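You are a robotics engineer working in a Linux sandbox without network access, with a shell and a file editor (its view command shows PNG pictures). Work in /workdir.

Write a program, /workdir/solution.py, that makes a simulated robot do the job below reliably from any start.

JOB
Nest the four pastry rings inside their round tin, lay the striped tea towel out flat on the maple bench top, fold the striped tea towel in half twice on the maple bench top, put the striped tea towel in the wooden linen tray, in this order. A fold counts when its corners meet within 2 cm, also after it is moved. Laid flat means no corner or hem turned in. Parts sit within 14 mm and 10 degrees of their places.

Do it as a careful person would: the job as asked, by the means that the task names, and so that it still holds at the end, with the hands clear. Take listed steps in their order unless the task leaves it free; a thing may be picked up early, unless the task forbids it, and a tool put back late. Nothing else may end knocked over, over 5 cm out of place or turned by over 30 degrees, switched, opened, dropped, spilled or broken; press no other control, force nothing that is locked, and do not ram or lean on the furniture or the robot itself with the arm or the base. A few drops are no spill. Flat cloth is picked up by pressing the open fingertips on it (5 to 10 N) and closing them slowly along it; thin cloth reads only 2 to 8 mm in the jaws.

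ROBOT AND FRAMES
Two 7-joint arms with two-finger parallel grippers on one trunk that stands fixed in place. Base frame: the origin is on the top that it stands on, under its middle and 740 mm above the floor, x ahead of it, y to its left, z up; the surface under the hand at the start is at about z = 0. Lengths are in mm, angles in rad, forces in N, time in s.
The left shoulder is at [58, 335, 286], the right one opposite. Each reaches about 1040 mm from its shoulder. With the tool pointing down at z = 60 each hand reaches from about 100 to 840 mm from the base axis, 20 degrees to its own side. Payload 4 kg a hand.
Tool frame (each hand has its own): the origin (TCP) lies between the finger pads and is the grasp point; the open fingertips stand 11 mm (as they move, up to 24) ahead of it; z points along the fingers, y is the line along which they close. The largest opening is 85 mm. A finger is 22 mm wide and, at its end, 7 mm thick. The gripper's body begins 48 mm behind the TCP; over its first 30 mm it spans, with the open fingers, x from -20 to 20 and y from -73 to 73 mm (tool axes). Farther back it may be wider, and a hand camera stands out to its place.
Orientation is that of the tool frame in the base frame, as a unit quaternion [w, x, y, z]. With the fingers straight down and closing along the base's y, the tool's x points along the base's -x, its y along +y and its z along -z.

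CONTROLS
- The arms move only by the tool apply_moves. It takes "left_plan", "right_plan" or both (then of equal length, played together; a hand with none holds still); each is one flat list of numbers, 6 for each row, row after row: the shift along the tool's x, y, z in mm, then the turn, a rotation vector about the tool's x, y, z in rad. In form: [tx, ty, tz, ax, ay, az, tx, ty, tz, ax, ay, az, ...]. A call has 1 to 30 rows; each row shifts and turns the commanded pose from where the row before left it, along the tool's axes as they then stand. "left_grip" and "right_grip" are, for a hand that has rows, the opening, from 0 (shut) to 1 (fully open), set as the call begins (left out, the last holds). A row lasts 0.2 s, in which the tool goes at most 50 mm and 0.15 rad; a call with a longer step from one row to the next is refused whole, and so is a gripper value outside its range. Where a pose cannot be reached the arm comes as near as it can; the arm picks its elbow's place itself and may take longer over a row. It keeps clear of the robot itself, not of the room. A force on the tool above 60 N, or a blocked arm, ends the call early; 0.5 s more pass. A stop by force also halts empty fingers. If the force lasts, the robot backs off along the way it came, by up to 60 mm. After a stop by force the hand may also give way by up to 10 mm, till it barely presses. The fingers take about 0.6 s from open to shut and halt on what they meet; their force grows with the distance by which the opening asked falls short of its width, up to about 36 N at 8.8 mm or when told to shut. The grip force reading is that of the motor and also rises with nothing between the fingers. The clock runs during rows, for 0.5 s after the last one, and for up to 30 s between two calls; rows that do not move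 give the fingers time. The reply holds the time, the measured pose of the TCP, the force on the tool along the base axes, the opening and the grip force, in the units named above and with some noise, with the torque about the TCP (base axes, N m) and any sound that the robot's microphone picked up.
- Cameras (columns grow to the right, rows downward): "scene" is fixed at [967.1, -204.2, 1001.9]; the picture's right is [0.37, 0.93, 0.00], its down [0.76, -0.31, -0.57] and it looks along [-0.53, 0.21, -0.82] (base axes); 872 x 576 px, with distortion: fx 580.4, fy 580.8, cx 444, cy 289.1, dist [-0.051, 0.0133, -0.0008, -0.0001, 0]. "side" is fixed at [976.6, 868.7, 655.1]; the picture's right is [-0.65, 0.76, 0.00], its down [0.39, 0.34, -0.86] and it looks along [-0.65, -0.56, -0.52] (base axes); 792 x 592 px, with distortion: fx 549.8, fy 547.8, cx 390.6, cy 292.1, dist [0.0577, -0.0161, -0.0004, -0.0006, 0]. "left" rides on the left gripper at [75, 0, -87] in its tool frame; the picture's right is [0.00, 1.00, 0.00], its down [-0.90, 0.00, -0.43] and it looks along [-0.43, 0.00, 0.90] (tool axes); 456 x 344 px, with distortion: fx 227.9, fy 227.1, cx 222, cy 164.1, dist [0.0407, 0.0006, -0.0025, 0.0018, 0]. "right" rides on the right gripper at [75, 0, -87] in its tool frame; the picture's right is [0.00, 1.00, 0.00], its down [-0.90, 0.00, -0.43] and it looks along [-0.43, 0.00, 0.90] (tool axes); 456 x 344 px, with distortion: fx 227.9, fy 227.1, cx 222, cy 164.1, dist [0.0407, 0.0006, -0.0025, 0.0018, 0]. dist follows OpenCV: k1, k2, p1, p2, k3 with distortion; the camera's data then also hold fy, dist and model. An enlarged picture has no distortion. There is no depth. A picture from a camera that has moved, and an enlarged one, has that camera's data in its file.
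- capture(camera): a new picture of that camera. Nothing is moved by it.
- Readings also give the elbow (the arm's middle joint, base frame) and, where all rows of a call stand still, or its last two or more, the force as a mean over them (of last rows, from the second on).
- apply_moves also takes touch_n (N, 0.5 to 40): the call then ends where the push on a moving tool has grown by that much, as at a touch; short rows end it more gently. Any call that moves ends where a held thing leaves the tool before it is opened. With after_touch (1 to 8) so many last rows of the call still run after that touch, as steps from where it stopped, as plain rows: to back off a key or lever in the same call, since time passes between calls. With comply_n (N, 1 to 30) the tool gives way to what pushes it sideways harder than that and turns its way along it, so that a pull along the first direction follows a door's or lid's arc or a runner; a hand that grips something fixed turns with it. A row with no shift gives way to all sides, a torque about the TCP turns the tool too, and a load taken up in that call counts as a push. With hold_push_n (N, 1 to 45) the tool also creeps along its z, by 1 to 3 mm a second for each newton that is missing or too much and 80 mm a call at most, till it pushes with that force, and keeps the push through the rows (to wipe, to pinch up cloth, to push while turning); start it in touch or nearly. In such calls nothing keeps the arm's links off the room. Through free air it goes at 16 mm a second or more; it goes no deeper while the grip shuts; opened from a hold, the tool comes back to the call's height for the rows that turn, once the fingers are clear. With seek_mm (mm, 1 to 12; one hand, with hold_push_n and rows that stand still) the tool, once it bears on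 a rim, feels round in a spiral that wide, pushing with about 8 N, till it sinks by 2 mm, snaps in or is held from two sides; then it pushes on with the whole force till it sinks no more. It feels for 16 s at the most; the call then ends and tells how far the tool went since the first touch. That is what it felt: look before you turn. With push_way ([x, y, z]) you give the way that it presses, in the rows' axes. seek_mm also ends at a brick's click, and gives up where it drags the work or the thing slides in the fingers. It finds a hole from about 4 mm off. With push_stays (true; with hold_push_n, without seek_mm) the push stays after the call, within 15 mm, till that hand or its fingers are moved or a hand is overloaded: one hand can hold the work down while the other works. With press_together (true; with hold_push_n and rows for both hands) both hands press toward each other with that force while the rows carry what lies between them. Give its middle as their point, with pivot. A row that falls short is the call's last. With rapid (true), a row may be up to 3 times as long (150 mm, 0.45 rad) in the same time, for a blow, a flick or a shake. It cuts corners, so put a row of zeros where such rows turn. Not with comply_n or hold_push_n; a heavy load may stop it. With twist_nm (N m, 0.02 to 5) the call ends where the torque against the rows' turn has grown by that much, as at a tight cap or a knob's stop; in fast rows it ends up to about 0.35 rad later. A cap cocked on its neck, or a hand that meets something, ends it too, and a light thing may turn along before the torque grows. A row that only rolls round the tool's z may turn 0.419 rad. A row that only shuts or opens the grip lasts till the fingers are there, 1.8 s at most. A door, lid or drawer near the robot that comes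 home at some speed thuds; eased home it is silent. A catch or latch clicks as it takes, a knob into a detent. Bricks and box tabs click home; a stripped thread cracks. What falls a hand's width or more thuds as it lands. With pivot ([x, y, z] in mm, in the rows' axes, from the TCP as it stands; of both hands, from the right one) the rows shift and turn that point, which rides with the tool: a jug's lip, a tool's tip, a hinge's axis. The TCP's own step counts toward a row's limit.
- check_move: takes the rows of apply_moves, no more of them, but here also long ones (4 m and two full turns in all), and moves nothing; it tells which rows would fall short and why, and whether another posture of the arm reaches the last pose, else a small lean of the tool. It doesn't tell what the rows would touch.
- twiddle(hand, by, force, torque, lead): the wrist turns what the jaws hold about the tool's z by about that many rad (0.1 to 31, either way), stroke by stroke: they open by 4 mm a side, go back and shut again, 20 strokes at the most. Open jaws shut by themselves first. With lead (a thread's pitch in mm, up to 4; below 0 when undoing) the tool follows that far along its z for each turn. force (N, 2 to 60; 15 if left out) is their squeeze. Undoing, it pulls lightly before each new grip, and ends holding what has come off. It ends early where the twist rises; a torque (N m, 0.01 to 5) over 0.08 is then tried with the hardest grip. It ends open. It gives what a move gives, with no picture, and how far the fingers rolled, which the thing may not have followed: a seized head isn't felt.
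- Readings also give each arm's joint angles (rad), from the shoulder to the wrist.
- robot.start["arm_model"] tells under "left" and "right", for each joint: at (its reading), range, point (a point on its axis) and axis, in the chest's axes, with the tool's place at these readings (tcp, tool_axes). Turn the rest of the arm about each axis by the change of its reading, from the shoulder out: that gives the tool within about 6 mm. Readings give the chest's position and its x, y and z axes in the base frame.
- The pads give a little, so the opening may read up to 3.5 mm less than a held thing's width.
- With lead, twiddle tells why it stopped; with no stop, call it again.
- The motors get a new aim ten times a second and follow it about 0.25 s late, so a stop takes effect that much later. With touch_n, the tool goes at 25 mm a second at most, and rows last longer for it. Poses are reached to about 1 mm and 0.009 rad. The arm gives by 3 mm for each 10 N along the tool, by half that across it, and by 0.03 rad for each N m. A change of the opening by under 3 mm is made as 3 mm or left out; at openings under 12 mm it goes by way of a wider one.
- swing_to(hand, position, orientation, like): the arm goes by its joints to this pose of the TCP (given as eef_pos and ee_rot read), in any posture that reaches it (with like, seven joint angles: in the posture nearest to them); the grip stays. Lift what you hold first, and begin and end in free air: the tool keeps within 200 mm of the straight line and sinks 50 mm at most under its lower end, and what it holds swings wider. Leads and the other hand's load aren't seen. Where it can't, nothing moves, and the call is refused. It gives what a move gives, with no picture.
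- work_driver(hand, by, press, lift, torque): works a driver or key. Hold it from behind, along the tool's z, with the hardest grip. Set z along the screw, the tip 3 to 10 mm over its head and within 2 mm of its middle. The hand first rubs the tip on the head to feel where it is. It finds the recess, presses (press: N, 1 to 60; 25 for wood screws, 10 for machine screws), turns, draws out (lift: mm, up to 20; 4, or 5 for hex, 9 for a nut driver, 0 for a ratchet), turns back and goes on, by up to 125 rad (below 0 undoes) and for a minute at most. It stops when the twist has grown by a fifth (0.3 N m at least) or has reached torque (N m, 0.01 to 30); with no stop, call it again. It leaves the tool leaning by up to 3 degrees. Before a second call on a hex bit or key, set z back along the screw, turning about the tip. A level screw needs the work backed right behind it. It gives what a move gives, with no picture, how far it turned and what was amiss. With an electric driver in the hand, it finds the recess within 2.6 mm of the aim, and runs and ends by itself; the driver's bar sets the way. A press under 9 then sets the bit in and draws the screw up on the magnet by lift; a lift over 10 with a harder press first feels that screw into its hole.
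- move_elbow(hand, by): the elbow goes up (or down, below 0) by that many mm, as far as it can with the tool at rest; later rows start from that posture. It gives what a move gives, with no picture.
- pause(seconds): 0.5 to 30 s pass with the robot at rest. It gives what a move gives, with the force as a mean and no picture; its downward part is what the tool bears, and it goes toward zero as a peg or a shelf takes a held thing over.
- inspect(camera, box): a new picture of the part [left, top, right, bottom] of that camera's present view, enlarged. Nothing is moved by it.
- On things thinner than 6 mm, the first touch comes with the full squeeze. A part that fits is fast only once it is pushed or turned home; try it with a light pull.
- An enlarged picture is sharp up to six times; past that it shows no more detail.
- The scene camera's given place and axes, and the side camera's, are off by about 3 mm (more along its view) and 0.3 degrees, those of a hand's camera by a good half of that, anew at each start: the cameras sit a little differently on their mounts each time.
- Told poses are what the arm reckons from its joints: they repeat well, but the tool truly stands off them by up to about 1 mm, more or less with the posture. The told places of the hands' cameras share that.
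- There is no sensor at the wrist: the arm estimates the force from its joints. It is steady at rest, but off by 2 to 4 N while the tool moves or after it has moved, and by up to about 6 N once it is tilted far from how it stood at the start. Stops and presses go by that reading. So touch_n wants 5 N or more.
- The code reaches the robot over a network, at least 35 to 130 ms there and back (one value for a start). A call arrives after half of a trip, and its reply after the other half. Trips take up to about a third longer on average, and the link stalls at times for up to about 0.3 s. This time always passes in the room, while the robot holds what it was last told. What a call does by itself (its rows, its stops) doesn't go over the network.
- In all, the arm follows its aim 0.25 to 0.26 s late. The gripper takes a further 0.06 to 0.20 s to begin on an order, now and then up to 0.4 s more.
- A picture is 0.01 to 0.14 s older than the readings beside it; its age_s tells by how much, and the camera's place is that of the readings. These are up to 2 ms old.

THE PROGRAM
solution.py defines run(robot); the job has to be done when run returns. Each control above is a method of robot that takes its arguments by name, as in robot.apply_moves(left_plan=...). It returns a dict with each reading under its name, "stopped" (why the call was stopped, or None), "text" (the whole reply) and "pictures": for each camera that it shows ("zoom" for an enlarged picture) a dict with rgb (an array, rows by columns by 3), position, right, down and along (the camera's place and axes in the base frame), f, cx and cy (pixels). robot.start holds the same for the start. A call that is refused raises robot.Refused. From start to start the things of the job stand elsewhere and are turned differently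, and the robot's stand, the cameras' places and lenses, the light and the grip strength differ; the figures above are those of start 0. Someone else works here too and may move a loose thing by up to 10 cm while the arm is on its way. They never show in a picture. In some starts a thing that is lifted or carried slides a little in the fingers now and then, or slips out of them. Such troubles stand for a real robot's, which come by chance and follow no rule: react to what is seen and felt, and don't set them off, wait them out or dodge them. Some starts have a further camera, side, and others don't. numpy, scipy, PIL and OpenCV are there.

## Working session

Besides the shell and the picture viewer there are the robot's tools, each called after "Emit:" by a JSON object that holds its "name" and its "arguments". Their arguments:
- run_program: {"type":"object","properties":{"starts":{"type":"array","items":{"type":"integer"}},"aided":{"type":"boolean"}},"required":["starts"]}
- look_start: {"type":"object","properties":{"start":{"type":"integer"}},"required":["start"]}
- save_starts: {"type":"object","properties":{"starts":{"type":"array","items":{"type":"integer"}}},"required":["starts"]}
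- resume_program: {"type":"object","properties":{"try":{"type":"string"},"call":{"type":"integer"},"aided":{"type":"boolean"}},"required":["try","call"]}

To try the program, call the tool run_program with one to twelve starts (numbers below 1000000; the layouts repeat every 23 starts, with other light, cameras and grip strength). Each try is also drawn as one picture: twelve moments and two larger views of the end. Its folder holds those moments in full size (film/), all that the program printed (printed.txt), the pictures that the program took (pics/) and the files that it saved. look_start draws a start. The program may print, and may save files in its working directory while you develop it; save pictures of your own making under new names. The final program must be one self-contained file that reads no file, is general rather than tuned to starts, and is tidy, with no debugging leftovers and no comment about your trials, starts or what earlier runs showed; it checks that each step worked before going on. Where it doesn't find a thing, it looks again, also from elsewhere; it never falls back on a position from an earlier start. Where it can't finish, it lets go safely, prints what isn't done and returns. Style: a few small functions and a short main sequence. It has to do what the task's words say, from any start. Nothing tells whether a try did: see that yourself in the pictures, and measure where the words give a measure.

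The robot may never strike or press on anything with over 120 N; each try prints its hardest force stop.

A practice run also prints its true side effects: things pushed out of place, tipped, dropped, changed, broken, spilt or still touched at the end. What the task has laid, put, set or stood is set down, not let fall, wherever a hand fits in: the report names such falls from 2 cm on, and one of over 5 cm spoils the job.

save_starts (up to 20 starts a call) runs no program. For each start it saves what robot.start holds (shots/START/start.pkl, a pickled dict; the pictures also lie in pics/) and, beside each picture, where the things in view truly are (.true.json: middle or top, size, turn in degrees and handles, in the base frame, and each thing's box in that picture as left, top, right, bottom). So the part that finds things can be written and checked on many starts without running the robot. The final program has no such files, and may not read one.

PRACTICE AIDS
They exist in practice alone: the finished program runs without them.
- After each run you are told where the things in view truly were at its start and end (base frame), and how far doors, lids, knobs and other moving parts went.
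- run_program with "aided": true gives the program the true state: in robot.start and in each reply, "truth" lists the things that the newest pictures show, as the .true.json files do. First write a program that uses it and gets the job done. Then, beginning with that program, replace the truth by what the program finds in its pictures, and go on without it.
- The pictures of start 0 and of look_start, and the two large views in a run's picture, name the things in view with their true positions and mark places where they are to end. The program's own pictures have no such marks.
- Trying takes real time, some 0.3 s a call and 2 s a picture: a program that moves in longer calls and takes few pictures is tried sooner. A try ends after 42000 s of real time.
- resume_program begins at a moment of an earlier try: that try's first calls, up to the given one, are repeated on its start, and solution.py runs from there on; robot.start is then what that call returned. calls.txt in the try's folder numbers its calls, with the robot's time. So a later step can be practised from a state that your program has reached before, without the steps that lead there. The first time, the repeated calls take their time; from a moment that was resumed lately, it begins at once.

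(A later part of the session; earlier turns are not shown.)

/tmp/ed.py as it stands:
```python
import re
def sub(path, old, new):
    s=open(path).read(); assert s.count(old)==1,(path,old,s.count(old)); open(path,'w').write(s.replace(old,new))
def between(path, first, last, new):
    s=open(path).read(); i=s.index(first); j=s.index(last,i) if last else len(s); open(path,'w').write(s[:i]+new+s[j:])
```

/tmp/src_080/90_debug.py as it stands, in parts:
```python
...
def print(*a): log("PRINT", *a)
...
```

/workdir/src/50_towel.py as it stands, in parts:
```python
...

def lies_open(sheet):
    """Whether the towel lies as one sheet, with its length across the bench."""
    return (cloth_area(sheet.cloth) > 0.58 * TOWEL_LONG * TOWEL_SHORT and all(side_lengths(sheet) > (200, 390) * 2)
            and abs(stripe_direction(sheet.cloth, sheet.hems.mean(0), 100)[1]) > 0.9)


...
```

```bash
cd /workdir; cat src/20_vision.py src/25_finders.py
```

```text
# ---------------------------------------------------------------- pictures

def project(picture, points):
    rays = np.asarray(points, float) - picture["position"]
    depth = np.maximum(rays @ picture["along"], 1.0)
    x, y = rays @ picture["right"] / depth, rays @ picture["down"] / depth
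    if "dist" in picture:
        k1, k2, p1, p2, k3 = picture["dist"]
        r = np.minimum(x * x + y * y, 2.0)
        gain = 1 + r * (k1 + r * (k2 + r * k3))
        x, y = x * gain + 2 * p1 * x * y + p2 * (r + 2 * x * x), y * gain + p1 * (r + 2 * y * y) + 2 * p2 * x * y
    return np.stack([picture["cx"] + picture["f"] * x, picture["cy"] + picture.get("fy", picture["f"]) * y], -1)


def sample(image, pixels, beyond=0.0):
    return ndimage.map_coordinates(image.astype(np.float32, copy=False), [pixels[..., 1], pixels[..., 0]],
                                   output=float, order=1, cval=beyond)


def disc(radius):
    size = 2 * int(round(radius)) + 1
    return cv2.getStructuringElement(cv2.MORPH_ELLIPSE, (size, size))


def morph(mask, operation, radius):
    return cv2.morphologyEx(mask.astype(np.uint8), operation, disc(radius)) > 0


def largest(mask):
    labels, count = ndimage.label(mask)
    return labels == 1 + np.argmax(np.bincount(labels.ravel())[1:]) if count else mask


def edge_distance(mask):
    """Signed distance in pixels from a mask's edge; below 0 inside it."""
    out, inside = (cv2.distanceTransform(m.astype(np.uint8), cv2.DIST_L2, 5) for m in (~mask, mask))
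    return np.where(mask, 0.5 - inside, out - 0.5).clip(-1e3, 1e3)


def tints(rgb, wood):
    """Brightness, red against green and green against blue, as logarithms relative to the bench's wood."""
    logs = np.log(cv2.GaussianBlur(rgb.astype(np.float32), (0, 0), 0.8) / wood + 0.04)
    return logs.mean(-1), logs[..., 0] - logs[..., 1], logs[..., 1] - logs[..., 2]


def colours(rgb, wood):
    _, red, yellow = tints(rgb, wood)
    masks = {"red": red > 0.35,
             "yellow": (yellow > 0.45) & (np.abs(red) < 0.25),
             "green": (red < -0.22) & (yellow > -0.06),
             "blue": yellow < -0.5}
    painted = np.any(list(masks.values()), 0)
    masks["grey"] = (red + yellow < -0.28) & ~painted
    masks["thing"] = masks["grey"] | painted
    return masks


class Plan:
    """What pictures show of a level plane, seen from straight above: rows run along x, columns along y."""

    def __init__(self, pictures, low, high, z=0.0, step=2.0):
        self.low, self.step = np.array(low, float), step
        self.points = np.stack(np.meshgrid(*(np.arange(a, b, step) for a, b in zip(low, high)), indexing="ij"), -1)
        self.rgb = np.ones(self.points.shape[:2] + (3,), np.float32)
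        self.seen = np.zeros(self.points.shape[:2], bool)
        for picture in pictures:
            pixels = project(picture, at_height(self.points, z)).astype(np.float32)
            fresh = (sample(picture["clear"], pixels) > 0.99) & ~self.seen
            rgb = cv2.remap(picture["rgb"], pixels, None, cv2.INTER_LINEAR) / picture["wood"]
            self.rgb[fresh] = rgb[fresh]
            self.seen |= fresh
        self.masks = colours(self.rgb, 1.0)

    def read(self, image, points, beyond=0.0):
        return sample(image, (np.asarray(points)[..., :2] - self.low)[..., ::-1] / self.step, beyond)

    def peak(self, score):
        return self.points[np.unravel_index(np.argmax(score), score.shape)]

    def morph(self, mask, operation, radius):
        return morph(mask, operation, radius / self.step)


def fit_rect(plan, feature, size, near, far):
    """The rectangle along whose outline the feature falls most from `near` inside to `far` outside."""
    def bands(at, angle):
        return [rect_outline(Rect(at, angle, np.add(size, 2 * grow)), 80) for grow in (-near, far)]

    reach = int(norm(size) / 2 / plan.step) + 10
    found = []
    for angle in np.radians(np.arange(-90, 90, 2)):
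        kernel = np.zeros((2 * reach + 1,) * 2, np.float32)
        for band, sign in zip(bands(np.zeros(2), angle), (1, -1)):
            np.add.at(kernel, tuple(np.round(band / plan.step + reach).astype(int).T), sign / len(band))
        score = cv2.filter2D(feature, -1, kernel, borderType=cv2.BORDER_CONSTANT)
        found.append((score.max(), angle, plan.peak(score)))
    score, angle, at = max(found, key=lambda f: f[0])
    return Rect(at, angle, size), score


def find_wooden(plan, tint, size, contrast):
    """A wooden rectangle on the bench, told from it by a tint that is higher by about `contrast`."""
    wood = plan.seen & ~plan.morph(plan.masks["thing"], cv2.MORPH_DILATE, 4) & (plan.points[..., 0] < BENCH_FRONT)
    feature = np.where(wood, np.clip(tint / contrast, -0.5, 1.5) - 0.5, 0).astype(np.float32)
    rect, score = fit_rect(plan, feature, size, 4, 5)
    return rect if score > 0.3 else None


def find_board(pictures):
    plan = Plan(pictures, (120, 100), (620, 800), BOARD_HEIGHT)
    _, red, yellow = tints(plan.rgb, 1.0)
    return find_wooden(plan, red + yellow, BOARD_SIZE, 0.12)


def find_tray(pictures):
    plan = Plan(pictures, (40, -620), (620, 160), TRAY_HEIGHT)
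    return find_wooden(plan, tints(plan.rgb, 1.0)[1], TRAY_SIZE, 0.1)


def find_tin(plan):
    """The middle of the one round patch of the tin's size that has grey in it, wood around it and is no lone ring."""
    def share(mask, inner, outer):
        span = np.arange(-outer, outer + 1, plan.step)
        radius = np.hypot(*np.meshgrid(span, span))
        kernel = ((radius >= inner) & (radius <= outer)).astype(np.float32)
        return cv2.filter2D(mask.astype(np.float32), -1, kernel / kernel.sum(), borderType=cv2.BORDER_CONSTANT)

    thing, grey = plan.masks["thing"], plan.masks["grey"]
    thing = thing | (ndimage.binary_fill_holes(thing) & (tints(plan.rgb, 1.0)[0] < -0.7))
    score = (share(thing, 0, 34) + np.minimum(share(grey, 0, 36), 0.2) - share(grey, 42, 50)
             - 0.3 * share(thing, 38, 46))
    score -= np.maximum(share(plan.masks["blue"], 0, 36) - 10 * share(plan.masks["red"], 0, 30), 0)
    return plan.peak(score) if score.max() > 0.72 else None


def towel_mask(plan, tin=None):
    """The largest patch of white and blue on the bench."""
    cloth = (plan.masks["grey"] | plan.masks["blue"]) & plan.seen
    if tin is not None:
        cloth &= norm(plan.points - tin[:2]) > TIN_DIAMETER / 2 + 10
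    labels, count = ndimage.label(plan.morph(cloth, cv2.MORPH_OPEN, 4))
    if not count:
        return np.zeros_like(cloth)
    blue, white = (ndimage.sum(plan.masks[c], labels, range(1, count + 1)) for c in ("blue", "grey"))
    body = labels == 1 + np.argmax(np.minimum(3 * blue, white))
    return ndimage.binary_fill_holes(cloth & plan.morph(body, cv2.MORPH_DILATE, 6))


def find_ring(plan, colour, towel):
    """The rough middle of a ring; the towel's stripes don't count as the blue one."""
    mask = plan.masks[colour] & plan.seen & (plan.points[..., 0] < BENCH_FRONT + 20)
    if colour == "blue":
        white = plan.morph(plan.masks["grey"] & towel, cv2.MORPH_OPEN, 4)
        mask &= ~plan.morph(white, cv2.MORPH_DILATE, 14)
    radius = RINGS[colour] / 2
    amount = cv2.filter2D(mask.astype(np.float32), -1, disc((radius + 8) / plan.step).astype(np.float32))
    if amount.max() * plan.step ** 2 < 5 * radius:
        return None
    near = plan.points[mask & (norm(plan.points - plan.peak(amount)) < radius + 14)]
    return np.array(cv2.minEnclosingCircle(near.astype(np.float32))[0])


def hull_mask(shape, pixels):
    mask = np.zeros(shape, np.uint8)
    if len(pixels) > 2:
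        cv2.fillConvexPoly(mask, cv2.convexHull(np.round(np.clip(pixels, -3e3, 3e3) * 16).astype(np.int32)), 1, shift=4)
    return mask > 0


def ring_outline(picture, ring, diameter):
    """The points of a ring that bound its silhouette in a picture."""
    camera = picture["position"]
    axis = ring.axis if ring.axis @ (camera - ring.at) > 0 else -ring.axis
    ends = [ring.at + side * axis * RING_HEIGHT / 2 for side in (1, -1)]
    near, far = (circle(end, axis, diameter / 2 - 0.3) for end in ends)
    facing = np.sum((near - ends[0]) * (camera - near), -1) > 0
    sides = [np.linspace(near[i], far[i], 8) for i in np.flatnonzero(facing != np.roll(facing, 1))]
    return np.concatenate([near[~facing], far[facing]] + sides)


def tin_outline(picture, tin, diameter):
    return circle(tin.at, tin.axis, diameter / 2 - 1.0, 90)


def outline_field(picture, mask, outline, margin):
    """The outline's points that are in view, and each pixel's distance in mm from the edge of the mask near them."""
    scale = norm(outline.mean(0) - picture["position"]) / picture["f"]
    near = edge_distance(hull_mask(mask.shape, project(picture, outline))) * scale < margin
    body = hull_mask(mask.shape, np.argwhere(morph(mask & near, cv2.MORPH_OPEN, 1))[:, ::-1])
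    return picture, outline[sample(picture["clear"], project(picture, outline)) > 0.99], edge_distance(body) * scale


def fit_round(views, found, outline_of, diameter):
    """Shift and lean a round thing until its outline lies on those of the masks; also gives the share that does."""
    for margin, softness in ((16, 5.0), (10, 2.0), (4, 0.7), (3, 0.7)):
        start, sides = found, turn_onto(UP, found.axis)[:, :2] / 20
        fields = [outline_field(picture, mask, outline_of(picture, start, diameter), margin) for picture, mask in views]

        def misses(change):
            turn = turned(sides @ change[3:])
            gaps = [sample(field, project(picture, start.at + change[:3] + (points - start.at) @ turn.T), 20.0)
                    for picture, points, field in fields]
            return np.concatenate(gaps + [change * softness * [0.05, 0.05, 0.1, 0.1, 0.1]])

        fit = least_squares(misses, np.zeros(5), loss="cauchy", f_scale=softness, max_nfev=20)
        found = Round(start.at + fit.x[:3], turned(sides @ fit.x[3:]) @ start.axis)
    agreement = np.sum(np.exp(-fit.fun[:-5] ** 2 / 2)) / max(len(fit.fun) - 5, 25)
    return Round(found.at, found.axis if found.axis[2] >= 0 else -found.axis), agreement


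def ring_view(picture, colour, at):
    """A picture with the towel counted as hiding things, and the mask of a ring near this place."""
    masks, light = colours(picture["rgb"], picture["wood"]), tints(picture["rgb"], picture["wood"])[0]
    millimetre = picture["f"] / norm(at - picture["position"])
    white = morph(masks["grey"] & (light > -0.45), cv2.MORPH_OPEN, 3 * millimetre)
    towel = morph(morph(white, cv2.MORPH_CLOSE, 14 * millimetre), cv2.MORPH_DILATE, 3 * millimetre)
    mask = masks[colour] | (masks["grey"] & (light < -0.6) & (colour == "blue"))
    return dict(picture, clear=picture["clear"] * ~towel), mask & ~towel


def ring_top(ring):
    return ring.at + ring.axis * RING_HEIGHT / 2


def rim_shine(picture, mask, at):
    """For each pixel, how much it stands out as a thin bright line within a ring's mask, from 0 to 1."""
    millimetre = picture["f"] / norm(at - picture["position"])
    light = tints(picture["rgb"], picture["wood"])[0]
    light = np.where(mask, light, -4).astype(np.float32)
    ridge = cv2.morphologyEx(light, cv2.MORPH_TOPHAT, disc(1.5 * millimetre))
    return picture, cv2.GaussianBlur(ridge.clip(0, 0.4) / 0.4, (0, 0), 0.9 * millimetre)


def shine_on(shines, points):
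    return np.concatenate([sample(shine, project(picture, points)) for picture, shine in shines], -1)


def fit_rim(views, ring, diameter):
    """Shift and lean a standing ring until its top edge lies on the bright line in the pictures."""
    shines, sides = [rim_shine(*view, ring.at) for view in views], turn_onto(UP, ring.axis)[:, :2] / 20

    def changed(change):
        axis = turned(sides @ change[3:]) @ ring.axis
        return Round(ring_top(ring) + change[:3] - axis * RING_HEIGHT / 2, axis)

    def dullness(change):
        trial = changed(change)
        rim = circle(ring_top(trial), trial.axis, diameter / 2 - RIM_INSET, 90)
        return -np.sqrt(shine_on(shines, rim) + 0.1).mean()

    return changed(minimize(dullness, np.zeros(5), method="Powell", options={"xtol": 0.01, "ftol": 1e-5}).x)


def fit_ring(pictures, colour, guesses):
    views = [ring_view(picture, colour, guesses[0].at) for picture in pictures]
    fits = [fit_round(views, guess, ring_outline, RINGS[colour]) for guess in guesses]
    ring, agreement = max(fits, key=lambda fit: fit[1])
    if agreement < 0.6:
        return None
    return fit_rim(views, ring, RINGS[colour]) if tilt(ring.axis) < 0.8 else ring


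def ring_in_tin(pictures, tin, colour):
    """A ring as it stands upright on the tin's floor, if it does."""
    top = tin.at + (TIN_FLOOR - TIN_HEIGHT + RING_HEIGHT) * UP
    shines = [rim_shine(picture, colours(picture["rgb"], picture["wood"])[colour], top) for picture in pictures]
    span = np.arange(-1, 1.01, 0.025) * (TIN_DIAMETER - RINGS[colour]) / 2
    tops = top + at_height(np.array(list(product(span, span))), 0)
    shine = shine_on(shines, tops[:, None] + circle(0 * UP, UP, RINGS[colour] / 2 - RIM_INSET))
    best = np.argmax(np.sqrt(shine + 0.1).mean(-1))
    return Round(tops[best] - RING_HEIGHT / 2 * UP, UP) if np.mean(shine[best] > 0.12) > 0.8 else None


def slid_down(picture, colour, ring):
    """How far a held ring hangs below where it should be, by the near edge of its lower end."""
    foot, radius = ring.at - ring.axis * RING_HEIGHT / 2, RINGS[colour] / 2 - 0.9
    edge = circle(foot, ring.axis, radius)
    edge = edge[(edge - foot) @ unit(at_height(picture["position"] - foot, 0)) > 0.7 * radius]
    field, drops = edge_distance(colours(picture["rgb"], picture["wood"])[colour]), np.arange(-3, 14, 0.5)
    misses = np.abs(np.median(sample(field, project(picture, edge - drops[:, None, None] * UP), 99), -1))
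    return drops[np.argmin(misses)] if misses.min() < 2 else 0.0


def fit_tin(pictures, guess):
    """The empty tin, level or not."""
    views = [(picture, colours(picture["rgb"], picture["wood"])["thing"]) for picture in pictures]
    tin, agreement = fit_round(views, guess, tin_outline, TIN_DIAMETER)
    return tin if agreement > 0.6 else None


def fit_level_tin(picture, near):
    """A level tin by the step in colour at its outer edge, which shows also where it mirrors the rings."""
    layers = tints(picture["rgb"], picture["wood"])
    for reach in (12, 1.5):
        span = np.linspace(-reach, reach, 25)
        middles = near + at_height(np.array(list(product(span, span))), 0)
        inside, outside = (project(picture, middles[:, None] + circle(0 * UP, UP, TIN_DIAMETER / 2 + grow))
                           for grow in (-1.7, 0.3))
        step = sum(np.abs(sample(layer, inside) - sample(layer, outside)) for layer in layers)
        wood = np.abs(sample(layers[1], outside)) + np.abs(sample(layers[2], outside)) < 0.3
        score = (np.minimum(step, 0.4) / 0.4 * wood).mean(-1)
        near = middles[np.argmax(score)]
    return Round(near, UP) if score.max() > 0.5 else None


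def ring_guesses(xy):
    """A ring standing or lying at about this place."""
    axes = [UP] + [at_height(heading(a), 0) for a in np.arange(4) * np.pi / 4]
    return [Round(at_height(xy, 20), axis) for axis in axes]
```

```bash
cd /workdir; sed -i 's/lies_open/lies_as_one/g' src/50_towel.py; grep -l lies_open dev/*.py | xargs -r sed -i 's/lies_open/lies_as_one/g'; ./mk.sh final; awk 'length>120' solution.py; grep -n -A3 'def lies_as_one' solution.py; rm -rf /tmp/src_081; cp -r src /tmp/src_081; md5sum solution.py; python3 -c "
import importlib.util as u; s=u.spec_from_file_location('s','solution.py'); m=u.module_from_spec(s); s.loader.exec_module(m); print(m.run)"
```

```text
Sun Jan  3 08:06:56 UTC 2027
1469:def lies_as_one(sheet):
1470-    """Whether the towel lies as one sheet, with its length across the bench."""
1471-    return (cloth_area(sheet.cloth) > 0.58 * TOWEL_LONG * TOWEL_SHORT and all(side_lengths(sheet) > (200, 390) * 2)
1472-            and abs(stripe_direction(sheet.cloth, sheet.hems.mean(0), 100)[1]) > 0.9)
ef618f002d9b3726dcf2797f87c5ddb5  solution.py
<function run at 0x7fb81ec5afc0>
```

Emit:
{"name": "run_program", "arguments": {"starts": [176,177,178,179,180,181,182,183,184,185,186,187], "aided": false}}

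```text
start 176: the program ran to its end; ended at 483 s after 322 calls; force stops 0; side effects: none; picture: runs/081_start176/film.png
truly, at the start (base frame, mm): shallow round tin middle [525.0, 498.0, 16.0], turned 116.0 degrees; red pastry ring middle [397.0, 450.0, 24.0], turned -90.0 degrees; yellow pastry ring middle [332.0, 372.0, 24.0], turned 5.0 degrees; green pastry ring middle [312.0, 448.0, 24.0], turned -90.0 degrees; blue pastry ring middle [338.0, 232.0, 14.0], turned 8.0 degrees; striped tea towel middle [360.0, 0.0, 21.0], its own corners [[359.0, 38.0, 1.0], [265.0, -87.0, 1.0], [388.0, -59.0, 20.0], [489.0, 133.0, 2.0]], 21% lying open; maple bench top top [182.0, 30.0, 0.0], turned 90.0 degrees; wooden linen tray top [348.0, -394.0, 6.0], turned 86.0 degrees; long drying board middle [402.0, 400.0, 5.0], turned 90.0 degrees
truly, at the end (base frame, mm): shallow round tin middle [517.0, 465.0, 17.0], turned 114.0 degrees; red pastry ring middle [516.0, 464.0, 27.0], turned -93.0 degrees; yellow pastry ring middle [517.0, 465.0, 27.0], turned 57.0 degrees; green pastry ring middle [518.0, 465.0, 27.0], turned -99.0 degrees; blue pastry ring middle [518.0, 466.0, 27.0], turned 88.0 degrees; striped tea towel middle [352.0, -394.0, 9.0], its own corners [[460.0, -480.0, 14.0], [462.0, -483.0, 13.0], [461.0, -485.0, 11.0], [459.0, -480.0, 7.0]], 26% lying open; maple bench top top [182.0, 30.0, 0.0], turned 90.0 degrees; wooden linen tray top [351.0, -394.0, 6.0], turned 86.0 degrees; wooden linen tray middle [351.0, -394.0, 15.0], turned 86.0 degrees; long drying board middle [402.0, 400.0, 5.0], turned 90.0 degrees
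truly, parts that move: cream bakery box right lid wing turns from 90 (shut) to 0 (open) degrees: 0 at the start, 0 to 0 on the way, 0 at the end; cream bakery box right back ear turns from 90 (shut) to 0 (open) degrees: 0 at the start, 0 to 0 on the way, 0 at the end; cream bakery box right side turns from 90 (shut) to 0 (open) degrees: 0 at the start, 0 to 0 on the way, 0 at the end; cream bakery box right front ear turns from 90 (shut) to 0 (open) degrees: -0 at the start, -0 to -0 on the way, -0 at the end

start 177: the program ran to its end; ended at 1314 s after 790 calls; force stops 0; side effects: none; picture: runs/081_start177/film.png
truly, at the start (base frame, mm): shallow round tin middle [441.0, 631.0, 17.0], turned -177.0 degrees; red pastry ring middle [464.0, 482.0, 24.0], turned 76.0 degrees; yellow pastry ring middle [342.0, 415.0, 20.0], turned 106.0 degrees; green pastry ring middle [294.0, 567.0, 24.0], turned -79.0 degrees; blue pastry ring middle [395.0, 489.0, 24.0], turned -79.0 degrees; striped tea towel middle [323.0, 188.0, 23.0], its own corners [[332.0, 223.0, 1.0], [259.0, 82.0, 2.0], [349.0, 130.0, 31.0], [436.0, 328.0, 2.0]], 20% lying open; maple bench top top [182.0, 180.0, 0.0], turned 90.0 degrees; wooden linen tray top [360.0, -210.0, 6.0], turned 102.0 degrees; wooden linen tray middle [360.0, -210.0, 15.0], turned 102.0 degrees; long drying board middle [391.0, 537.0, 5.0], turned 101.0 degrees
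truly, at the end (base frame, mm): shallow round tin middle [441.0, 631.0, 17.0], turned -177.0 degrees; red pastry ring middle [441.0, 632.0, 27.0], turned 108.0 degrees; yellow pastry ring middle [441.0, 631.0, 27.0], turned 128.0 degrees; green pastry ring middle [439.0, 630.0, 27.0], turned -86.0 degrees; blue pastry ring middle [440.0, 631.0, 27.0], turned -66.0 degrees; striped tea towel middle [358.0, -218.0, 10.0], its own corners [[484.0, -276.0, 17.0], [487.0, -276.0, 9.0], [484.0, -277.0, 8.0], [477.0, -276.0, 7.0]], 26% lying open; maple bench top top [182.0, 180.0, 0.0], turned 90.0 degrees; wooden linen tray top [362.0, -213.0, 6.0], turned 102.0 degrees; long drying board middle [391.0, 537.0, 5.0], turned 101.0 degrees; wooden linen tray middle [362.0, -213.0, 15.0], turned 102.0 degrees
truly, parts that move: small pan clasp turns from 0 (shut) to 90 (open) degrees: 90 at the start, 90 to 90 on the way, 90 at the end; cream bakery box right lid wing turns from 90 (shut) to 0 (open) degrees: 0 at the start, 0 to 0 on the way, 0 at the end; cream bakery box lid flap turns from 90 (shut) to 0 (open) degrees: 0 at the start, 0 to 0 on the way, 0 at the end; cream bakery box lid turns from 90 (shut) to 0 (open) degrees: 0 at the start, 0 to 0 on the way, 0 at the end; cream bakery box right back ear turns from 90 (shut) to 0 (open) degrees: 0 at the start, 0 to 0 on the way, 0 at the end; cream bakery box right front ear turns from 90 (shut) to 0 (open) degrees: -0 at the start, -0 to -0 on the way, -0 at the end; cream bakery box inner wall turns from 90 (shut) to 0 (open) degrees: 0 at the start, 0 to 0 on the way, 0 at the end; cream bakery box wall top turns from 90 (shut) to 0 (open) degrees: -0 at the start, -0 to -0 on the way, -0 at the end
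Beginning again with the towel: the towel did not stay folded in the tray
Beginning again with the towel: the towel slipped out of the fingers
Beginning again with the towel: the corners of the first fold do not meet
Beginning again with the towel: stopped in row 12 (left hand): the held thing left the tool; the commanded pose is now the measured one

start 178: the program ran to its end; ended at 517 s after 342 calls; force stops 0; side effects: none; picture: runs/081_start178/film.png
truly, at the start (base frame, mm): shallow round tin middle [527.0, 342.0, 16.0], turned 88.0 degrees; red pastry ring middle [485.0, 476.0, 24.0], turned -34.0 degrees; yellow pastry ring middle [322.0, 215.0, 14.0], turned 177.0 degrees; green pastry ring middle [323.0, 453.0, 24.0], turned -75.0 degrees; blue pastry ring middle [406.0, 318.0, 24.0], turned 106.0 degrees; striped tea towel middle [352.0, 15.0, 20.0], its own corners [[363.0, 50.0, 1.0], [254.0, -54.0, 1.0], [362.0, -36.0, 34.0], [492.0, 111.0, 1.0]], 20% lying open; maple bench top top [182.0, 30.0, 0.0], turned 90.0 degrees; wooden linen tray top [328.0, -408.0, 6.0], turned 85.0 degrees; long drying board middle [388.0, 405.0, 5.0], turned 88.0 degrees
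truly, at the end (base frame, mm): shallow round tin middle [494.0, 341.0, 17.0], turned 88.0 degrees; red pastry ring middle [494.0, 342.0, 27.0], turned -49.0 degrees; yellow pastry ring middle [495.0, 342.0, 27.0], turned -158.0 degrees; green pastry ring middle [495.0, 341.0, 27.0], turned -99.0 degrees; blue pastry ring middle [494.0, 341.0, 27.0], turned 102.0 degrees; striped tea towel middle [333.0, -406.0, 10.0], its own corners [[437.0, -494.0, 21.0], [436.0, -500.0, 8.0], [439.0, -495.0, 7.0], [433.0, -496.0, 7.0]], 26% lying open; maple bench top top [182.0, 30.0, 0.0], turned 90.0 degrees; wooden linen tray top [331.0, -406.0, 6.0], turned 85.0 degrees; wooden linen tray middle [331.0, -406.0, 15.0], turned 85.0 degrees; long drying board middle [388.0, 405.0, 5.0], turned 88.0 degrees
Trying again: the fingers did not get hold

start 179: the program ran to its end; ended at 514 s after 318 calls; force stops 0; side effects: none; picture: runs/081_start179/film.png
truly, at the start (base frame, mm): shallow round tin middle [514.0, 453.0, 17.0], turned -152.0 degrees; red pastry ring middle [389.0, 571.0, 24.0], turned 55.0 degrees; yellow pastry ring middle [414.0, 388.0, 14.0], turned -3.0 degrees; green pastry ring middle [504.0, 603.0, 21.0], turned -45.0 degrees; blue pastry ring middle [405.0, 456.0, 24.0], turned -94.0 degrees; striped tea towel middle [343.0, 176.0, 22.0], its own corners [[353.0, 207.0, 1.0], [237.0, 103.0, 2.0], [345.0, 110.0, 31.0], [495.0, 275.0, 1.0]], 20% lying open; maple bench top top [182.0, 130.0, 0.0], turned 90.0 degrees; wooden linen tray top [337.0, -253.0, 6.0], turned 93.0 degrees; long drying board middle [413.0, 504.0, 5.0], turned 86.0 degrees; wooden linen tray middle [337.0, -253.0, 15.0], turned 93.0 degrees
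truly, at the end (base frame, mm): shallow round tin middle [514.0, 453.0, 17.0], turned -152.0 degrees; red pastry ring middle [513.0, 452.0, 27.0], turned 34.0 degrees; yellow pastry ring middle [513.0, 452.0, 27.0], turned 86.0 degrees; green pastry ring middle [514.0, 453.0, 27.0], turned -63.0 degrees; blue pastry ring middle [514.0, 453.0, 27.0], turned -107.0 degrees; striped tea towel middle [340.0, -257.0, 9.0], its own corners [[459.0, -325.0, 13.0], [463.0, -329.0, 10.0], [462.0, -324.0, 9.0], [459.0, -325.0, 7.0]], 26% lying open; maple bench top top [182.0, 130.0, 0.0], turned 90.0 degrees; wooden linen tray top [339.0, -255.0, 6.0], turned 95.0 degrees; long drying board middle [413.0, 504.0, 5.0], turned 86.0 degrees; wooden linen tray middle [339.0, -255.0, 15.0], turned 95.0 degrees
truly, parts that move: small pan clasp turns from 0 (shut) to 90 (open) degrees: 90 at the start, 90 to 90 on the way, 90 at the end; cream bakery box right lid wing turns from 90 (shut) to 0 (open) degrees: 0 at the start, 0 to 0 on the way, 0 at the end; cream bakery box lid flap turns from 90 (shut) to 0 (open) degrees: 0 at the start, 0 to 0 on the way, 0 at the end; cream bakery box lid turns from 90 (shut) to 0 (open) degrees: 0 at the start, 0 to 0 on the way, 0 at the end; cream bakery box right back ear turns from 90 (shut) to 0 (open) degrees: 0 at the start, 0 to 0 on the way, 0 at the end; cream bakery box right front ear turns from 90 (shut) to 0 (open) degrees: -0 at the start, -0 to -0 on the way, -0 at the end; cream bakery box inner wall turns from 90 (shut) to 0 (open) degrees: 0 at the start, 0 to 0 on the way, 0 at the end; cream bakery box wall top turns from 90 (shut) to 0 (open) degrees: -0 at the start, -0 to -0 on the way, -0 at the end

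start 180: the program ran to its end; ended at 471 s after 307 calls; force stops 0; side effects: none; picture: runs/081_start180/film.png
truly, at the start (base frame, mm): shallow round tin middle [470.0, 417.0, 17.0], turned 149.0 degrees; red pastry ring middle [379.0, 444.0, 24.0], turned -94.0 degrees; yellow pastry ring middle [420.0, 308.0, 24.0], turned 23.0 degrees; green pastry ring middle [319.0, 489.0, 24.0], turned 44.0 degrees; blue pastry ring middle [332.0, 259.0, 14.0], turned 150.0 degrees; striped tea towel middle [304.0, 80.0, 22.0], its own corners [[316.0, 95.0, 1.0], [234.0, -25.0, 6.0], [315.0, 11.0, 36.0], [430.0, 224.0, 2.0]], 22% lying open; maple bench top top [182.0, 30.0, 0.0], turned 90.0 degrees; wooden linen tray top [330.0, -404.0, 6.0], turned 84.0 degrees; long drying board middle [381.0, 393.0, 5.0], turned 86.0 degrees
truly, at the end (base frame, mm): shallow round tin middle [470.0, 417.0, 17.0], turned 149.0 degrees; red pastry ring middle [470.0, 417.0, 27.0], turned -79.0 degrees; yellow pastry ring middle [470.0, 417.0, 27.0], turned 39.0 degrees; green pastry ring middle [469.0, 418.0, 27.0], turned 24.0 degrees; blue pastry ring middle [470.0, 417.0, 27.0], turned 124.0 degrees; striped tea towel middle [337.0, -406.0, 10.0], its own corners [[442.0, -499.0, 17.0], [445.0, -501.0, 12.0], [444.0, -497.0, 10.0], [435.0, -490.0, 7.0]], 26% lying open; maple bench top top [182.0, 30.0, 0.0], turned 90.0 degrees; wooden linen tray top [336.0, -406.0, 6.0], turned 85.0 degrees; wooden linen tray middle [336.0, -406.0, 15.0], turned 85.0 degrees; long drying board middle [381.0, 393.0, 5.0], turned 86.0 degrees
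truly, parts that move: small pan clasp turns from 0 (shut) to 90 (open) degrees: 90 at the start, 90 to 90 on the way, 90 at the end; cream bakery box lid flap turns from 90 (shut) to 0 (open) degrees: 0 at the start, 0 to 0 on the way, 0 at the end; cream bakery box right lid wing turns from 90 (shut) to 0 (open) degrees: 0 at the start, 0 to 0 on the way, 0 at the end; cream bakery box lid turns from 90 (shut) to 0 (open) degrees: 0 at the start, 0 to 0 on the way, 0 at the end; cream bakery box right back ear turns from 90 (shut) to 0 (open) degrees: 0 at the start, 0 to 0 on the way, 0 at the end; cream bakery box back wall turns from 90 (shut) to 0 (open) degrees: -0 at the start, -0 to -0 on the way, -0 at the end; cream bakery box right side turns from 90 (shut) to 0 (open) degrees: 0 at the start, 0 to 0 on the way, 0 at the end; cream bakery box right front ear turns from 90 (shut) to 0 (open) degrees: -0 at the start, -0 to -0 on the way, -0 at the end

start 181: the program ran to its end; ended at 570 s after 356 calls; force stops 0; side effects: none; picture: runs/081_start181/film.png
truly, at the start (base frame, mm): shallow round tin middle [520.0, 518.0, 17.0], turned 69.0 degrees; red pastry ring middle [478.0, 418.0, 24.0], turned -129.0 degrees; yellow pastry ring middle [352.0, 333.0, 14.0], turned 151.0 degrees; green pastry ring middle [400.0, 591.0, 24.0], turned 84.0 degrees; blue pastry ring middle [385.0, 483.0, 24.0], turned 178.0 degrees; striped tea towel middle [346.0, 102.0, 22.0], its own corners [[347.0, 133.0, 1.0], [231.0, 35.0, 1.0], [334.0, 22.0, 20.0], [497.0, 190.0, 1.0]], 21% lying open; maple bench top top [182.0, 130.0, 0.0], turned 90.0 degrees; wooden linen tray top [364.0, -298.0, 6.0], turned 81.0 degrees; long drying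 board middle [414.0, 508.0, 5.0], turned 92.0 degrees
truly, at the end (base frame, mm): shallow round tin middle [520.0, 518.0, 17.0], turned 69.0 degrees; red pastry ring middle [520.0, 518.0, 27.0], turned -120.0 degrees; yellow pastry ring middle [520.0, 518.0, 27.0], turned 172.0 degrees; green pastry ring middle [520.0, 518.0, 27.0], turned 69.0 degrees; blue pastry ring middle [520.0, 518.0, 27.0], turned 175.0 degrees; striped tea towel middle [367.0, -308.0, 9.0], its own corners [[465.0, -401.0, 14.0], [469.0, -407.0, 11.0], [468.0, -406.0, 8.0], [465.0, -405.0, 7.0]], 26% lying open; maple bench top top [182.0, 130.0, 0.0], turned 90.0 degrees; wooden linen tray top [367.0, -301.0, 6.0], turned 81.0 degrees; wooden linen tray middle [367.0, -301.0, 15.0], turned 81.0 degrees; long drying board middle [414.0, 508.0, 5.0], turned 92.0 degrees
truly, parts that move: small pan clasp turns from 0 (shut) to 90 (open) degrees: 90 at the start, 90 to 90 on the way, 90 at the end; cream bakery box right lid wing turns from 90 (shut) to 0 (open) degrees: 0 at the start, 0 to 0 on the way, 0 at the end; cream bakery box lid flap turns from 90 (shut) to 0 (open) degrees: 0 at the start, 0 to 0 on the way, 0 at the end; cream bakery box lid turns from 90 (shut) to 0 (open) degrees: 0 at the start, 0 to 0 on the way, 0 at the end; cream bakery box right back ear turns from 90 (shut) to 0 (open) degrees: 0 at the start, 0 to 0 on the way, 0 at the end; cream bakery box back wall turns from 90 (shut) to 0 (open) degrees: -0 at the start, -0 to -0 on the way, -0 at the end; cream bakery box right side turns from 90 (shut) to 0 (open) degrees: 0 at the start, 0 to 0 on the way, 0 at the end; cream bakery box right front ear turns from 90 (shut) to 0 (open) degrees: -0 at the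 start, -0 to -0 on the way, -0 at the end

start 182: the program ran to its end; ended at 489 s after 318 calls; force stops 0; side effects: none; picture: runs/081_start182/film.png
truly, at the start (base frame, mm): shallow round tin middle [458.0, 466.0, 17.0], turned -95.0 degrees; red pastry ring middle [383.0, 442.0, 24.0], turned -87.0 degrees; yellow pastry ring middle [346.0, 192.0, 14.0], turned -30.0 degrees; green pastry ring middle [298.0, 436.0, 24.0], turned -87.0 degrees; blue pastry ring middle [436.0, 282.0, 20.0], turned 126.0 degrees; striped tea towel middle [361.0, 32.0, 25.0], its own corners [[361.0, 60.0, 3.0], [263.0, -42.0, 1.0], [363.0, -25.0, 42.0], [490.0, 148.0, 2.0]], 20% lying open; maple bench top top [182.0, 30.0, 0.0], turned 90.0 degrees; wooden linen tray top [333.0, -361.0, 6.0], turned 78.0 degrees; long drying board middle [390.0, 392.0, 5.0], turned 93.0 degrees
truly, at the end (base frame, mm): shallow round tin middle [458.0, 466.0, 17.0], turned -95.0 degrees; red pastry ring middle [459.0, 466.0, 27.0], turned -88.0 degrees; yellow pastry ring middle [457.0, 466.0, 27.0], turned 15.0 degrees; green pastry ring middle [458.0, 466.0, 27.0], turned -93.0 degrees; blue pastry ring middle [458.0, 466.0, 27.0], turned 70.0 degrees; striped tea towel middle [330.0, -370.0, 9.0], its own corners [[423.0, -468.0, 17.0], [426.0, -471.0, 12.0], [427.0, -473.0, 11.0], [426.0, -468.0, 7.0]], 26% lying open; maple bench top top [182.0, 30.0, 0.0], turned 90.0 degrees; wooden linen tray top [331.0, -364.0, 6.0], turned 78.0 degrees; wooden linen tray middle [331.0, -364.0, 15.0], turned 78.0 degrees; long drying board middle [390.0, 392.0, 5.0], turned 93.0 degrees

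start 183: the program ran to its end; ended at 623 s after 392 calls; force stops 0; side effects: none; picture: runs/081_start183/film.png
truly, at the start (base frame, mm): shallow round tin middle [508.0, 513.0, 17.0], turned 87.0 degrees; red pastry ring middle [411.0, 540.0, 24.0], turned -99.0 degrees; yellow pastry ring middle [339.0, 469.0, 24.0], turned -70.0 degrees; green pastry ring middle [358.0, 603.0, 21.0], turned 163.0 degrees; blue pastry ring middle [373.0, 383.0, 21.0], turned 68.0 degrees; striped tea towel middle [361.0, 181.0, 24.0], its own corners [[351.0, 211.0, 1.0], [263.0, 95.0, 1.0], [372.0, 109.0, 34.0], [483.0, 313.0, 2.0]], 20% lying open; maple bench top top [182.0, 130.0, 0.0], turned 90.0 degrees; wooden linen tray top [330.0, -294.0, 6.0], turned 94.0 degrees; long drying board middle [408.0, 490.0, 5.0], turned 81.0 degrees; wooden linen tray middle [330.0, -294.0, 15.0], turned 94.0 degrees
truly, at the end (base frame, mm): shallow round tin middle [508.0, 513.0, 17.0], turned 87.0 degrees; red pastry ring middle [508.0, 513.0, 27.0], turned -70.0 degrees; yellow pastry ring middle [507.0, 512.0, 27.0], turned -119.0 degrees; green pastry ring middle [507.0, 513.0, 27.0], turned 146.0 degrees; blue pastry ring middle [507.0, 513.0, 27.0], turned 22.0 degrees; striped tea towel middle [329.0, -293.0, 10.0], its own corners [[448.0, -364.0, 15.0], [452.0, -368.0, 13.0], [448.0, -360.0, 8.0], [444.0, -361.0, 7.0]], 26% lying open; maple bench top top [182.0, 130.0, 0.0], turned 90.0 degrees; wooden linen tray top [333.0, -291.0, 6.0], turned 94.0 degrees; wooden linen tray middle [333.0, -291.0, 15.0], turned 94.0 degrees; long drying board middle [408.0, 490.0, 5.0], turned 81.0 degrees
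truly, parts that move: cream bakery box right lid wing turns from 90 (shut) to 0 (open) degrees: 0 at the start, 0 to 0 on the way, 0 at the end; cream bakery box lid turns from 90 (shut) to 0 (open) degrees: 0 at the start, 0 to 0 on the way, 0 at the end; cream bakery box right back ear turns from 90 (shut) to 0 (open) degrees: 0 at the start, 0 to 0 on the way, 0 at the end; cream bakery box back wall turns from 90 (shut) to 0 (open) degrees: -0 at the start, -0 to -0 on the way, -0 at the end; cream bakery box right side turns from 90 (shut) to 0 (open) degrees: 0 at the start, 0 to 0 on the way, 0 at the end; cream bakery box right front ear turns from 90 (shut) to 0 (open) degrees: -0 at the start, -0 to -0 on the way, -0 at the end; cream bakery box front wall turns from 90 (shut) to 0 (open) degrees: -0 at the start, -0 to -0 on the way, -0 at the end; cream bakery box inner wall turns from 90 (shut) to 0 (open) degrees: 0 at the start, 0 to 0 on the way, 0 at the end
Trying again: the fingers met something on the way in

start 184: the program ran to its end; ended at 508 s after 326 calls; force stops 0; side effects: none; picture: runs/081_start184/film.png
truly, at the start (base frame, mm): shallow round tin middle [479.0, 573.0, 17.0], turned -174.0 degrees; red pastry ring middle [385.0, 536.0, 24.0], turned 173.0 degrees; yellow pastry ring middle [321.0, 442.0, 24.0], turned -51.0 degrees; green pastry ring middle [510.0, 436.0, 24.0], turned 55.0 degrees; blue pastry ring middle [417.0, 372.0, 21.0], turned 25.0 degrees; striped tea towel middle [318.0, 198.0, 26.0], its own corners [[311.0, 229.0, 1.0], [217.0, 121.0, 1.0], [327.0, 126.0, 35.0], [450.0, 309.0, 1.0]], 20% lying open; maple bench top top [182.0, 130.0, 0.0], turned 90.0 degrees; wooden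 linen tray top [341.0, -292.0, 6.0], turned 97.0 degrees; long drying board middle [372.0, 478.0, 5.0], turned 96.0 degrees; wooden linen tray middle [341.0, -292.0, 15.0], turned 97.0 degrees
truly, at the end (base frame, mm): shallow round tin middle [480.0, 573.0, 17.0], turned -174.0 degrees; red pastry ring middle [481.0, 573.0, 27.0], turned 171.0 degrees; yellow pastry ring middle [480.0, 572.0, 27.0], turned -44.0 degrees; green pastry ring middle [480.0, 572.0, 27.0], turned 72.0 degrees; blue pastry ring middle [479.0, 572.0, 27.0], turned -28.0 degrees; striped tea towel middle [349.0, -303.0, 9.0], its own corners [[468.0, -374.0, 14.0], [471.0, -374.0, 13.0], [468.0, -375.0, 11.0], [466.0, -371.0, 7.0]], 26% lying open; maple bench top top [182.0, 130.0, 0.0], turned 90.0 degrees; wooden linen tray top [347.0, -294.0, 6.0], turned 96.0 degrees; wooden linen tray middle [347.0, -294.0, 15.0], turned 96.0 degrees; long drying board middle [372.0, 478.0, 5.0], turned 96.0 degrees
truly, parts that move: small pan clasp turns from 0 (shut) to 90 (open) degrees: 90 at the start, 90 to 90 on the way, 90 at the end; cream bakery box lid flap turns from 90 (shut) to 0 (open) degrees: 0 at the start, 0 to 0 on the way, 0 at the end; cream bakery box right lid wing turns from 90 (shut) to 0 (open) degrees: 0 at the start, 0 to 0 on the way, 0 at the end; cream bakery box lid turns from 90 (shut) to 0 (open) degrees: 0 at the start, 0 to 0 on the way, 0 at the end; cream bakery box right back ear turns from 90 (shut) to 0 (open) degrees: 0 at the start, 0 to 0 on the way, 0 at the end; cream bakery box right front ear turns from 90 (shut) to 0 (open) degrees: -0 at the start, -0 to -0 on the way, -0 at the end; cream bakery box inner wall turns from 90 (shut) to 0 (open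) degrees: 0 at the start, 0 to 0 on the way, 0 at the end; cream bakery box wall top turns from 90 (shut) to 0 (open) degrees: -0 at the start, -0 to -0 on the way, -0 at the end

start 185: the program ran to its end; ended at 581 s after 362 calls; force stops 0; side effects: none; picture: runs/081_start185/film.png
truly, at the start (base frame, mm): shallow round tin middle [518.0, 488.0, 17.0], turned 147.0 degrees; red pastry ring middle [370.0, 529.0, 24.0], turned 11.0 degrees; yellow pastry ring middle [309.0, 411.0, 24.0], turned 172.0 degrees; green pastry ring middle [310.0, 553.0, 24.0], turned -88.0 degrees; blue pastry ring middle [399.0, 414.0, 24.0], turned -109.0 degrees; striped tea towel middle [364.0, 185.0, 26.0], its own corners [[383.0, 225.0, 1.0], [260.0, 119.0, 1.0], [357.0, 111.0, 21.0], [504.0, 287.0, 2.0]], 19% lying open; maple bench top top [182.0, 130.0, 0.0], turned 90.0 degrees; wooden linen tray top [284.0, -146.0, 6.0], turned 82.0 degrees; long drying board middle [401.0, 508.0, 5.0], turned 92.0 degrees; wooden linen tray middle [284.0, -146.0, 15.0], turned 82.0 degrees
truly, at the end (base frame, mm): shallow round tin middle [518.0, 488.0, 17.0], turned 147.0 degrees; red pastry ring middle [517.0, 487.0, 27.0], turned 35.0 degrees; yellow pastry ring middle [518.0, 488.0, 27.0], turned 172.0 degrees; green pastry ring middle [517.0, 488.0, 27.0], turned -105.0 degrees; blue pastry ring middle [518.0, 488.0, 27.0], turned -134.0 degrees; striped tea towel middle [289.0, -154.0, 9.0], its own corners [[388.0, -246.0, 16.0], [393.0, -249.0, 10.0], [393.0, -247.0, 9.0], [391.0, -247.0, 7.0]], 26% lying open; maple bench top top [182.0, 130.0, 0.0], turned 90.0 degrees; wooden linen tray top [288.0, -150.0, 6.0], turned 83.0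 degrees; long drying board middle [401.0, 508.0, 5.0], turned 92.0 degrees; wooden linen tray middle [288.0, -150.0, 15.0], turned 83.0 degrees
truly, parts that move: small pan clasp turns from 0 (shut) to 90 (open) degrees: 90 at the start, 90 to 90 on the way, 90 at the end; cream bakery box lid flap turns from 90 (shut) to 0 (open) degrees: 0 at the start, 0 to 0 on the way, 0 at the end; cream bakery box right lid wing turns from 90 (shut) to 0 (open) degrees: 0 at the start, 0 to 0 on the way, 0 at the end; cream bakery box lid turns from 90 (shut) to 0 (open) degrees: 0 at the start, 0 to 0 on the way, 0 at the end; cream bakery box right back ear turns from 90 (shut) to 0 (open) degrees: 0 at the start, 0 to 0 on the way, 0 at the end; cream bakery box back wall turns from 90 (shut) to 0 (open) degrees: -0 at the start, -0 to -0 on the way, -0 at the end; cream bakery box right front ear turns from 90 (shut) to 0 (open) degrees: -0 at the start, -0 to -0 on the way, -0 at the end; cream bakery box right side turns from 90 (shut) to 0 (open) degrees: 0 at the start, 0 to 0 on the way, 0 at the end
Trying again: stopped in row 2 (left hand): the held thing left the tool; the commanded pose is now the measured one

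start 186: the program ran to its end; ended at 510 s after 331 calls; force stops 0; side effects: none; picture: runs/081_start186/film.png
truly, at the start (base frame, mm): shallow round tin middle [544.0, 508.0, 16.0], turned -163.0 degrees; red pastry ring middle [349.0, 565.0, 24.0], turned 66.0 degrees; yellow pastry ring middle [352.0, 317.0, 14.0], turned 0.0 degrees; green pastry ring middle [455.0, 568.0, 24.0], turned 174.0 degrees; blue pastry ring middle [302.0, 387.0, 20.0], turned 4.0 degrees; striped tea towel middle [325.0, 169.0, 21.0], its own corners [[327.0, 208.0, 1.0], [250.0, 66.0, 1.0], [356.0, 114.0, 28.0], [439.0, 319.0, 2.0]], 21% lying open; maple bench top top [182.0, 130.0, 0.0], turned 90.0 degrees; wooden linen tray top [372.0, -275.0, 6.0], turned 107.0 degrees; long drying board middle [402.0, 500.0, 5.0], turned 90.0 degrees
truly, at the end (base frame, mm): shallow round tin middle [511.0, 508.0, 17.0], turned -164.0 degrees; red pastry ring middle [510.0, 508.0, 27.0], turned 49.0 degrees; yellow pastry ring middle [511.0, 509.0, 27.0], turned 78.0 degrees; green pastry ring middle [511.0, 508.0, 27.0], turned -147.0 degrees; blue pastry ring middle [511.0, 509.0, 27.0], turned -56.0 degrees; striped tea towel middle [375.0, -288.0, 9.0], its own corners [[505.0, -332.0, 17.0], [508.0, -330.0, 17.0], [509.0, -335.0, 9.0], [502.0, -333.0, 7.0]], 26% lying open; maple bench top top [182.0, 130.0, 0.0], turned 90.0 degrees; wooden linen tray top [375.0, -276.0, 6.0], turned 107.0 degrees; wooden linen tray middle [375.0, -276.0, 15.0], turned 107.0 degrees; long drying board middle [402.0, 500.0, 5.0], turned 90.0 degrees
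truly, parts that move: cream bakery box right lid wing turns from 90 (shut) to 0 (open) degrees: 0 at the start, 0 to 0 on the way, 0 at the end; cream bakery box right back ear turns from 90 (shut) to 0 (open) degrees: 0 at the start, 0 to 0 on the way, 0 at the end; cream bakery box right side turns from 90 (shut) to 0 (open) degrees: 0 at the start, 0 to 0 on the way, 0 at the end; cream bakery box right front ear turns from 90 (shut) to 0 (open) degrees: -0 at the start, -0 to -0 on the way, -0 at the end

start 187: the program ran to its end; ended at 1953 s after 1205 calls; force stops 0; side effects: none; picture: runs/081_start187/film.png
truly, at the start (base frame, mm): shallow round tin middle [533.0, 329.0, 17.0], turned 106.0 degrees; red pastry ring middle [485.0, 396.0, 24.0], turned -169.0 degrees; yellow pastry ring middle [331.0, 336.0, 24.0], turned -83.0 degrees; green pastry ring middle [509.0, 477.0, 24.0], turned 119.0 degrees; blue pastry ring middle [433.0, 296.0, 22.0], turned -126.0 degrees; striped tea towel middle [380.0, 98.0, 22.0], its own corners [[372.0, 127.0, 1.0], [280.0, 16.0, 1.0], [387.0, 29.0, 32.0], [499.0, 230.0, 2.0]], 21% lying open; maple bench top top [182.0, 30.0, 0.0], turned 90.0 degrees; wooden linen tray top [332.0, -360.0, 6.0], turned 77.0 degrees; long drying board middle [419.0, 397.0, 5.0], turned 97.0 degrees
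truly, at the end (base frame, mm): shallow round tin middle [533.0, 329.0, 17.0], turned 106.0 degrees; red pastry ring middle [533.0, 328.0, 27.0], turned -103.0 degrees; yellow pastry ring middle [532.0, 329.0, 27.0], turned -81.0 degrees; green pastry ring middle [533.0, 329.0, 27.0], turned 100.0 degrees; blue pastry ring middle [534.0, 329.0, 27.0], turned -34.0 degrees; striped tea towel middle [331.0, -361.0, 10.0], its own corners [[421.0, -465.0, 7.0], [424.0, -462.0, 12.0], [422.0, -471.0, 14.0], [419.0, -457.0, 15.0]], 26% lying open; maple bench top top [182.0, 30.0, 0.0], turned 90.0 degrees; wooden linen tray top [332.0, -357.0, 6.0], turned 78.0 degrees; wooden linen tray middle [332.0, -357.0, 15.0], turned 78.0 degrees; long drying board middle [419.0, 397.0, 5.0], turned 97.0 degrees
truly, parts that move: small pan clasp turns from 0 (shut) to 90 (open) degrees: 90 at the start, 90 to 90 on the way, 90 at the end; cream bakery box lid flap turns from 90 (shut) to 0 (open) degrees: 0 at the start, 0 to 0 on the way, 0 at the end; cream bakery box right lid wing turns from 90 (shut) to 0 (open) degrees: 0 at the start, 0 to 0 on the way, 0 at the end; cream bakery box lid turns from 90 (shut) to 0 (open) degrees: 0 at the start, 0 to 0 on the way, 0 at the end; cream bakery box right back ear turns from 90 (shut) to 0 (open) degrees: 0 at the start, 0 to 0 on the way, 0 at the end; cream bakery box right front ear turns from 90 (shut) to 0 (open) degrees: -0 at the start, -0 to -0 on the way, -0 at the end; cream bakery box inner wall turns from 90 (shut) to 0 (open) degrees: 0 at the start, 0 to 0 on the way, 0 at the end; cream bakery box wall top turns from 90 (shut) to 0 (open) degrees: -0 at the start, -0 to -0 on the way, -0 at the end
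```

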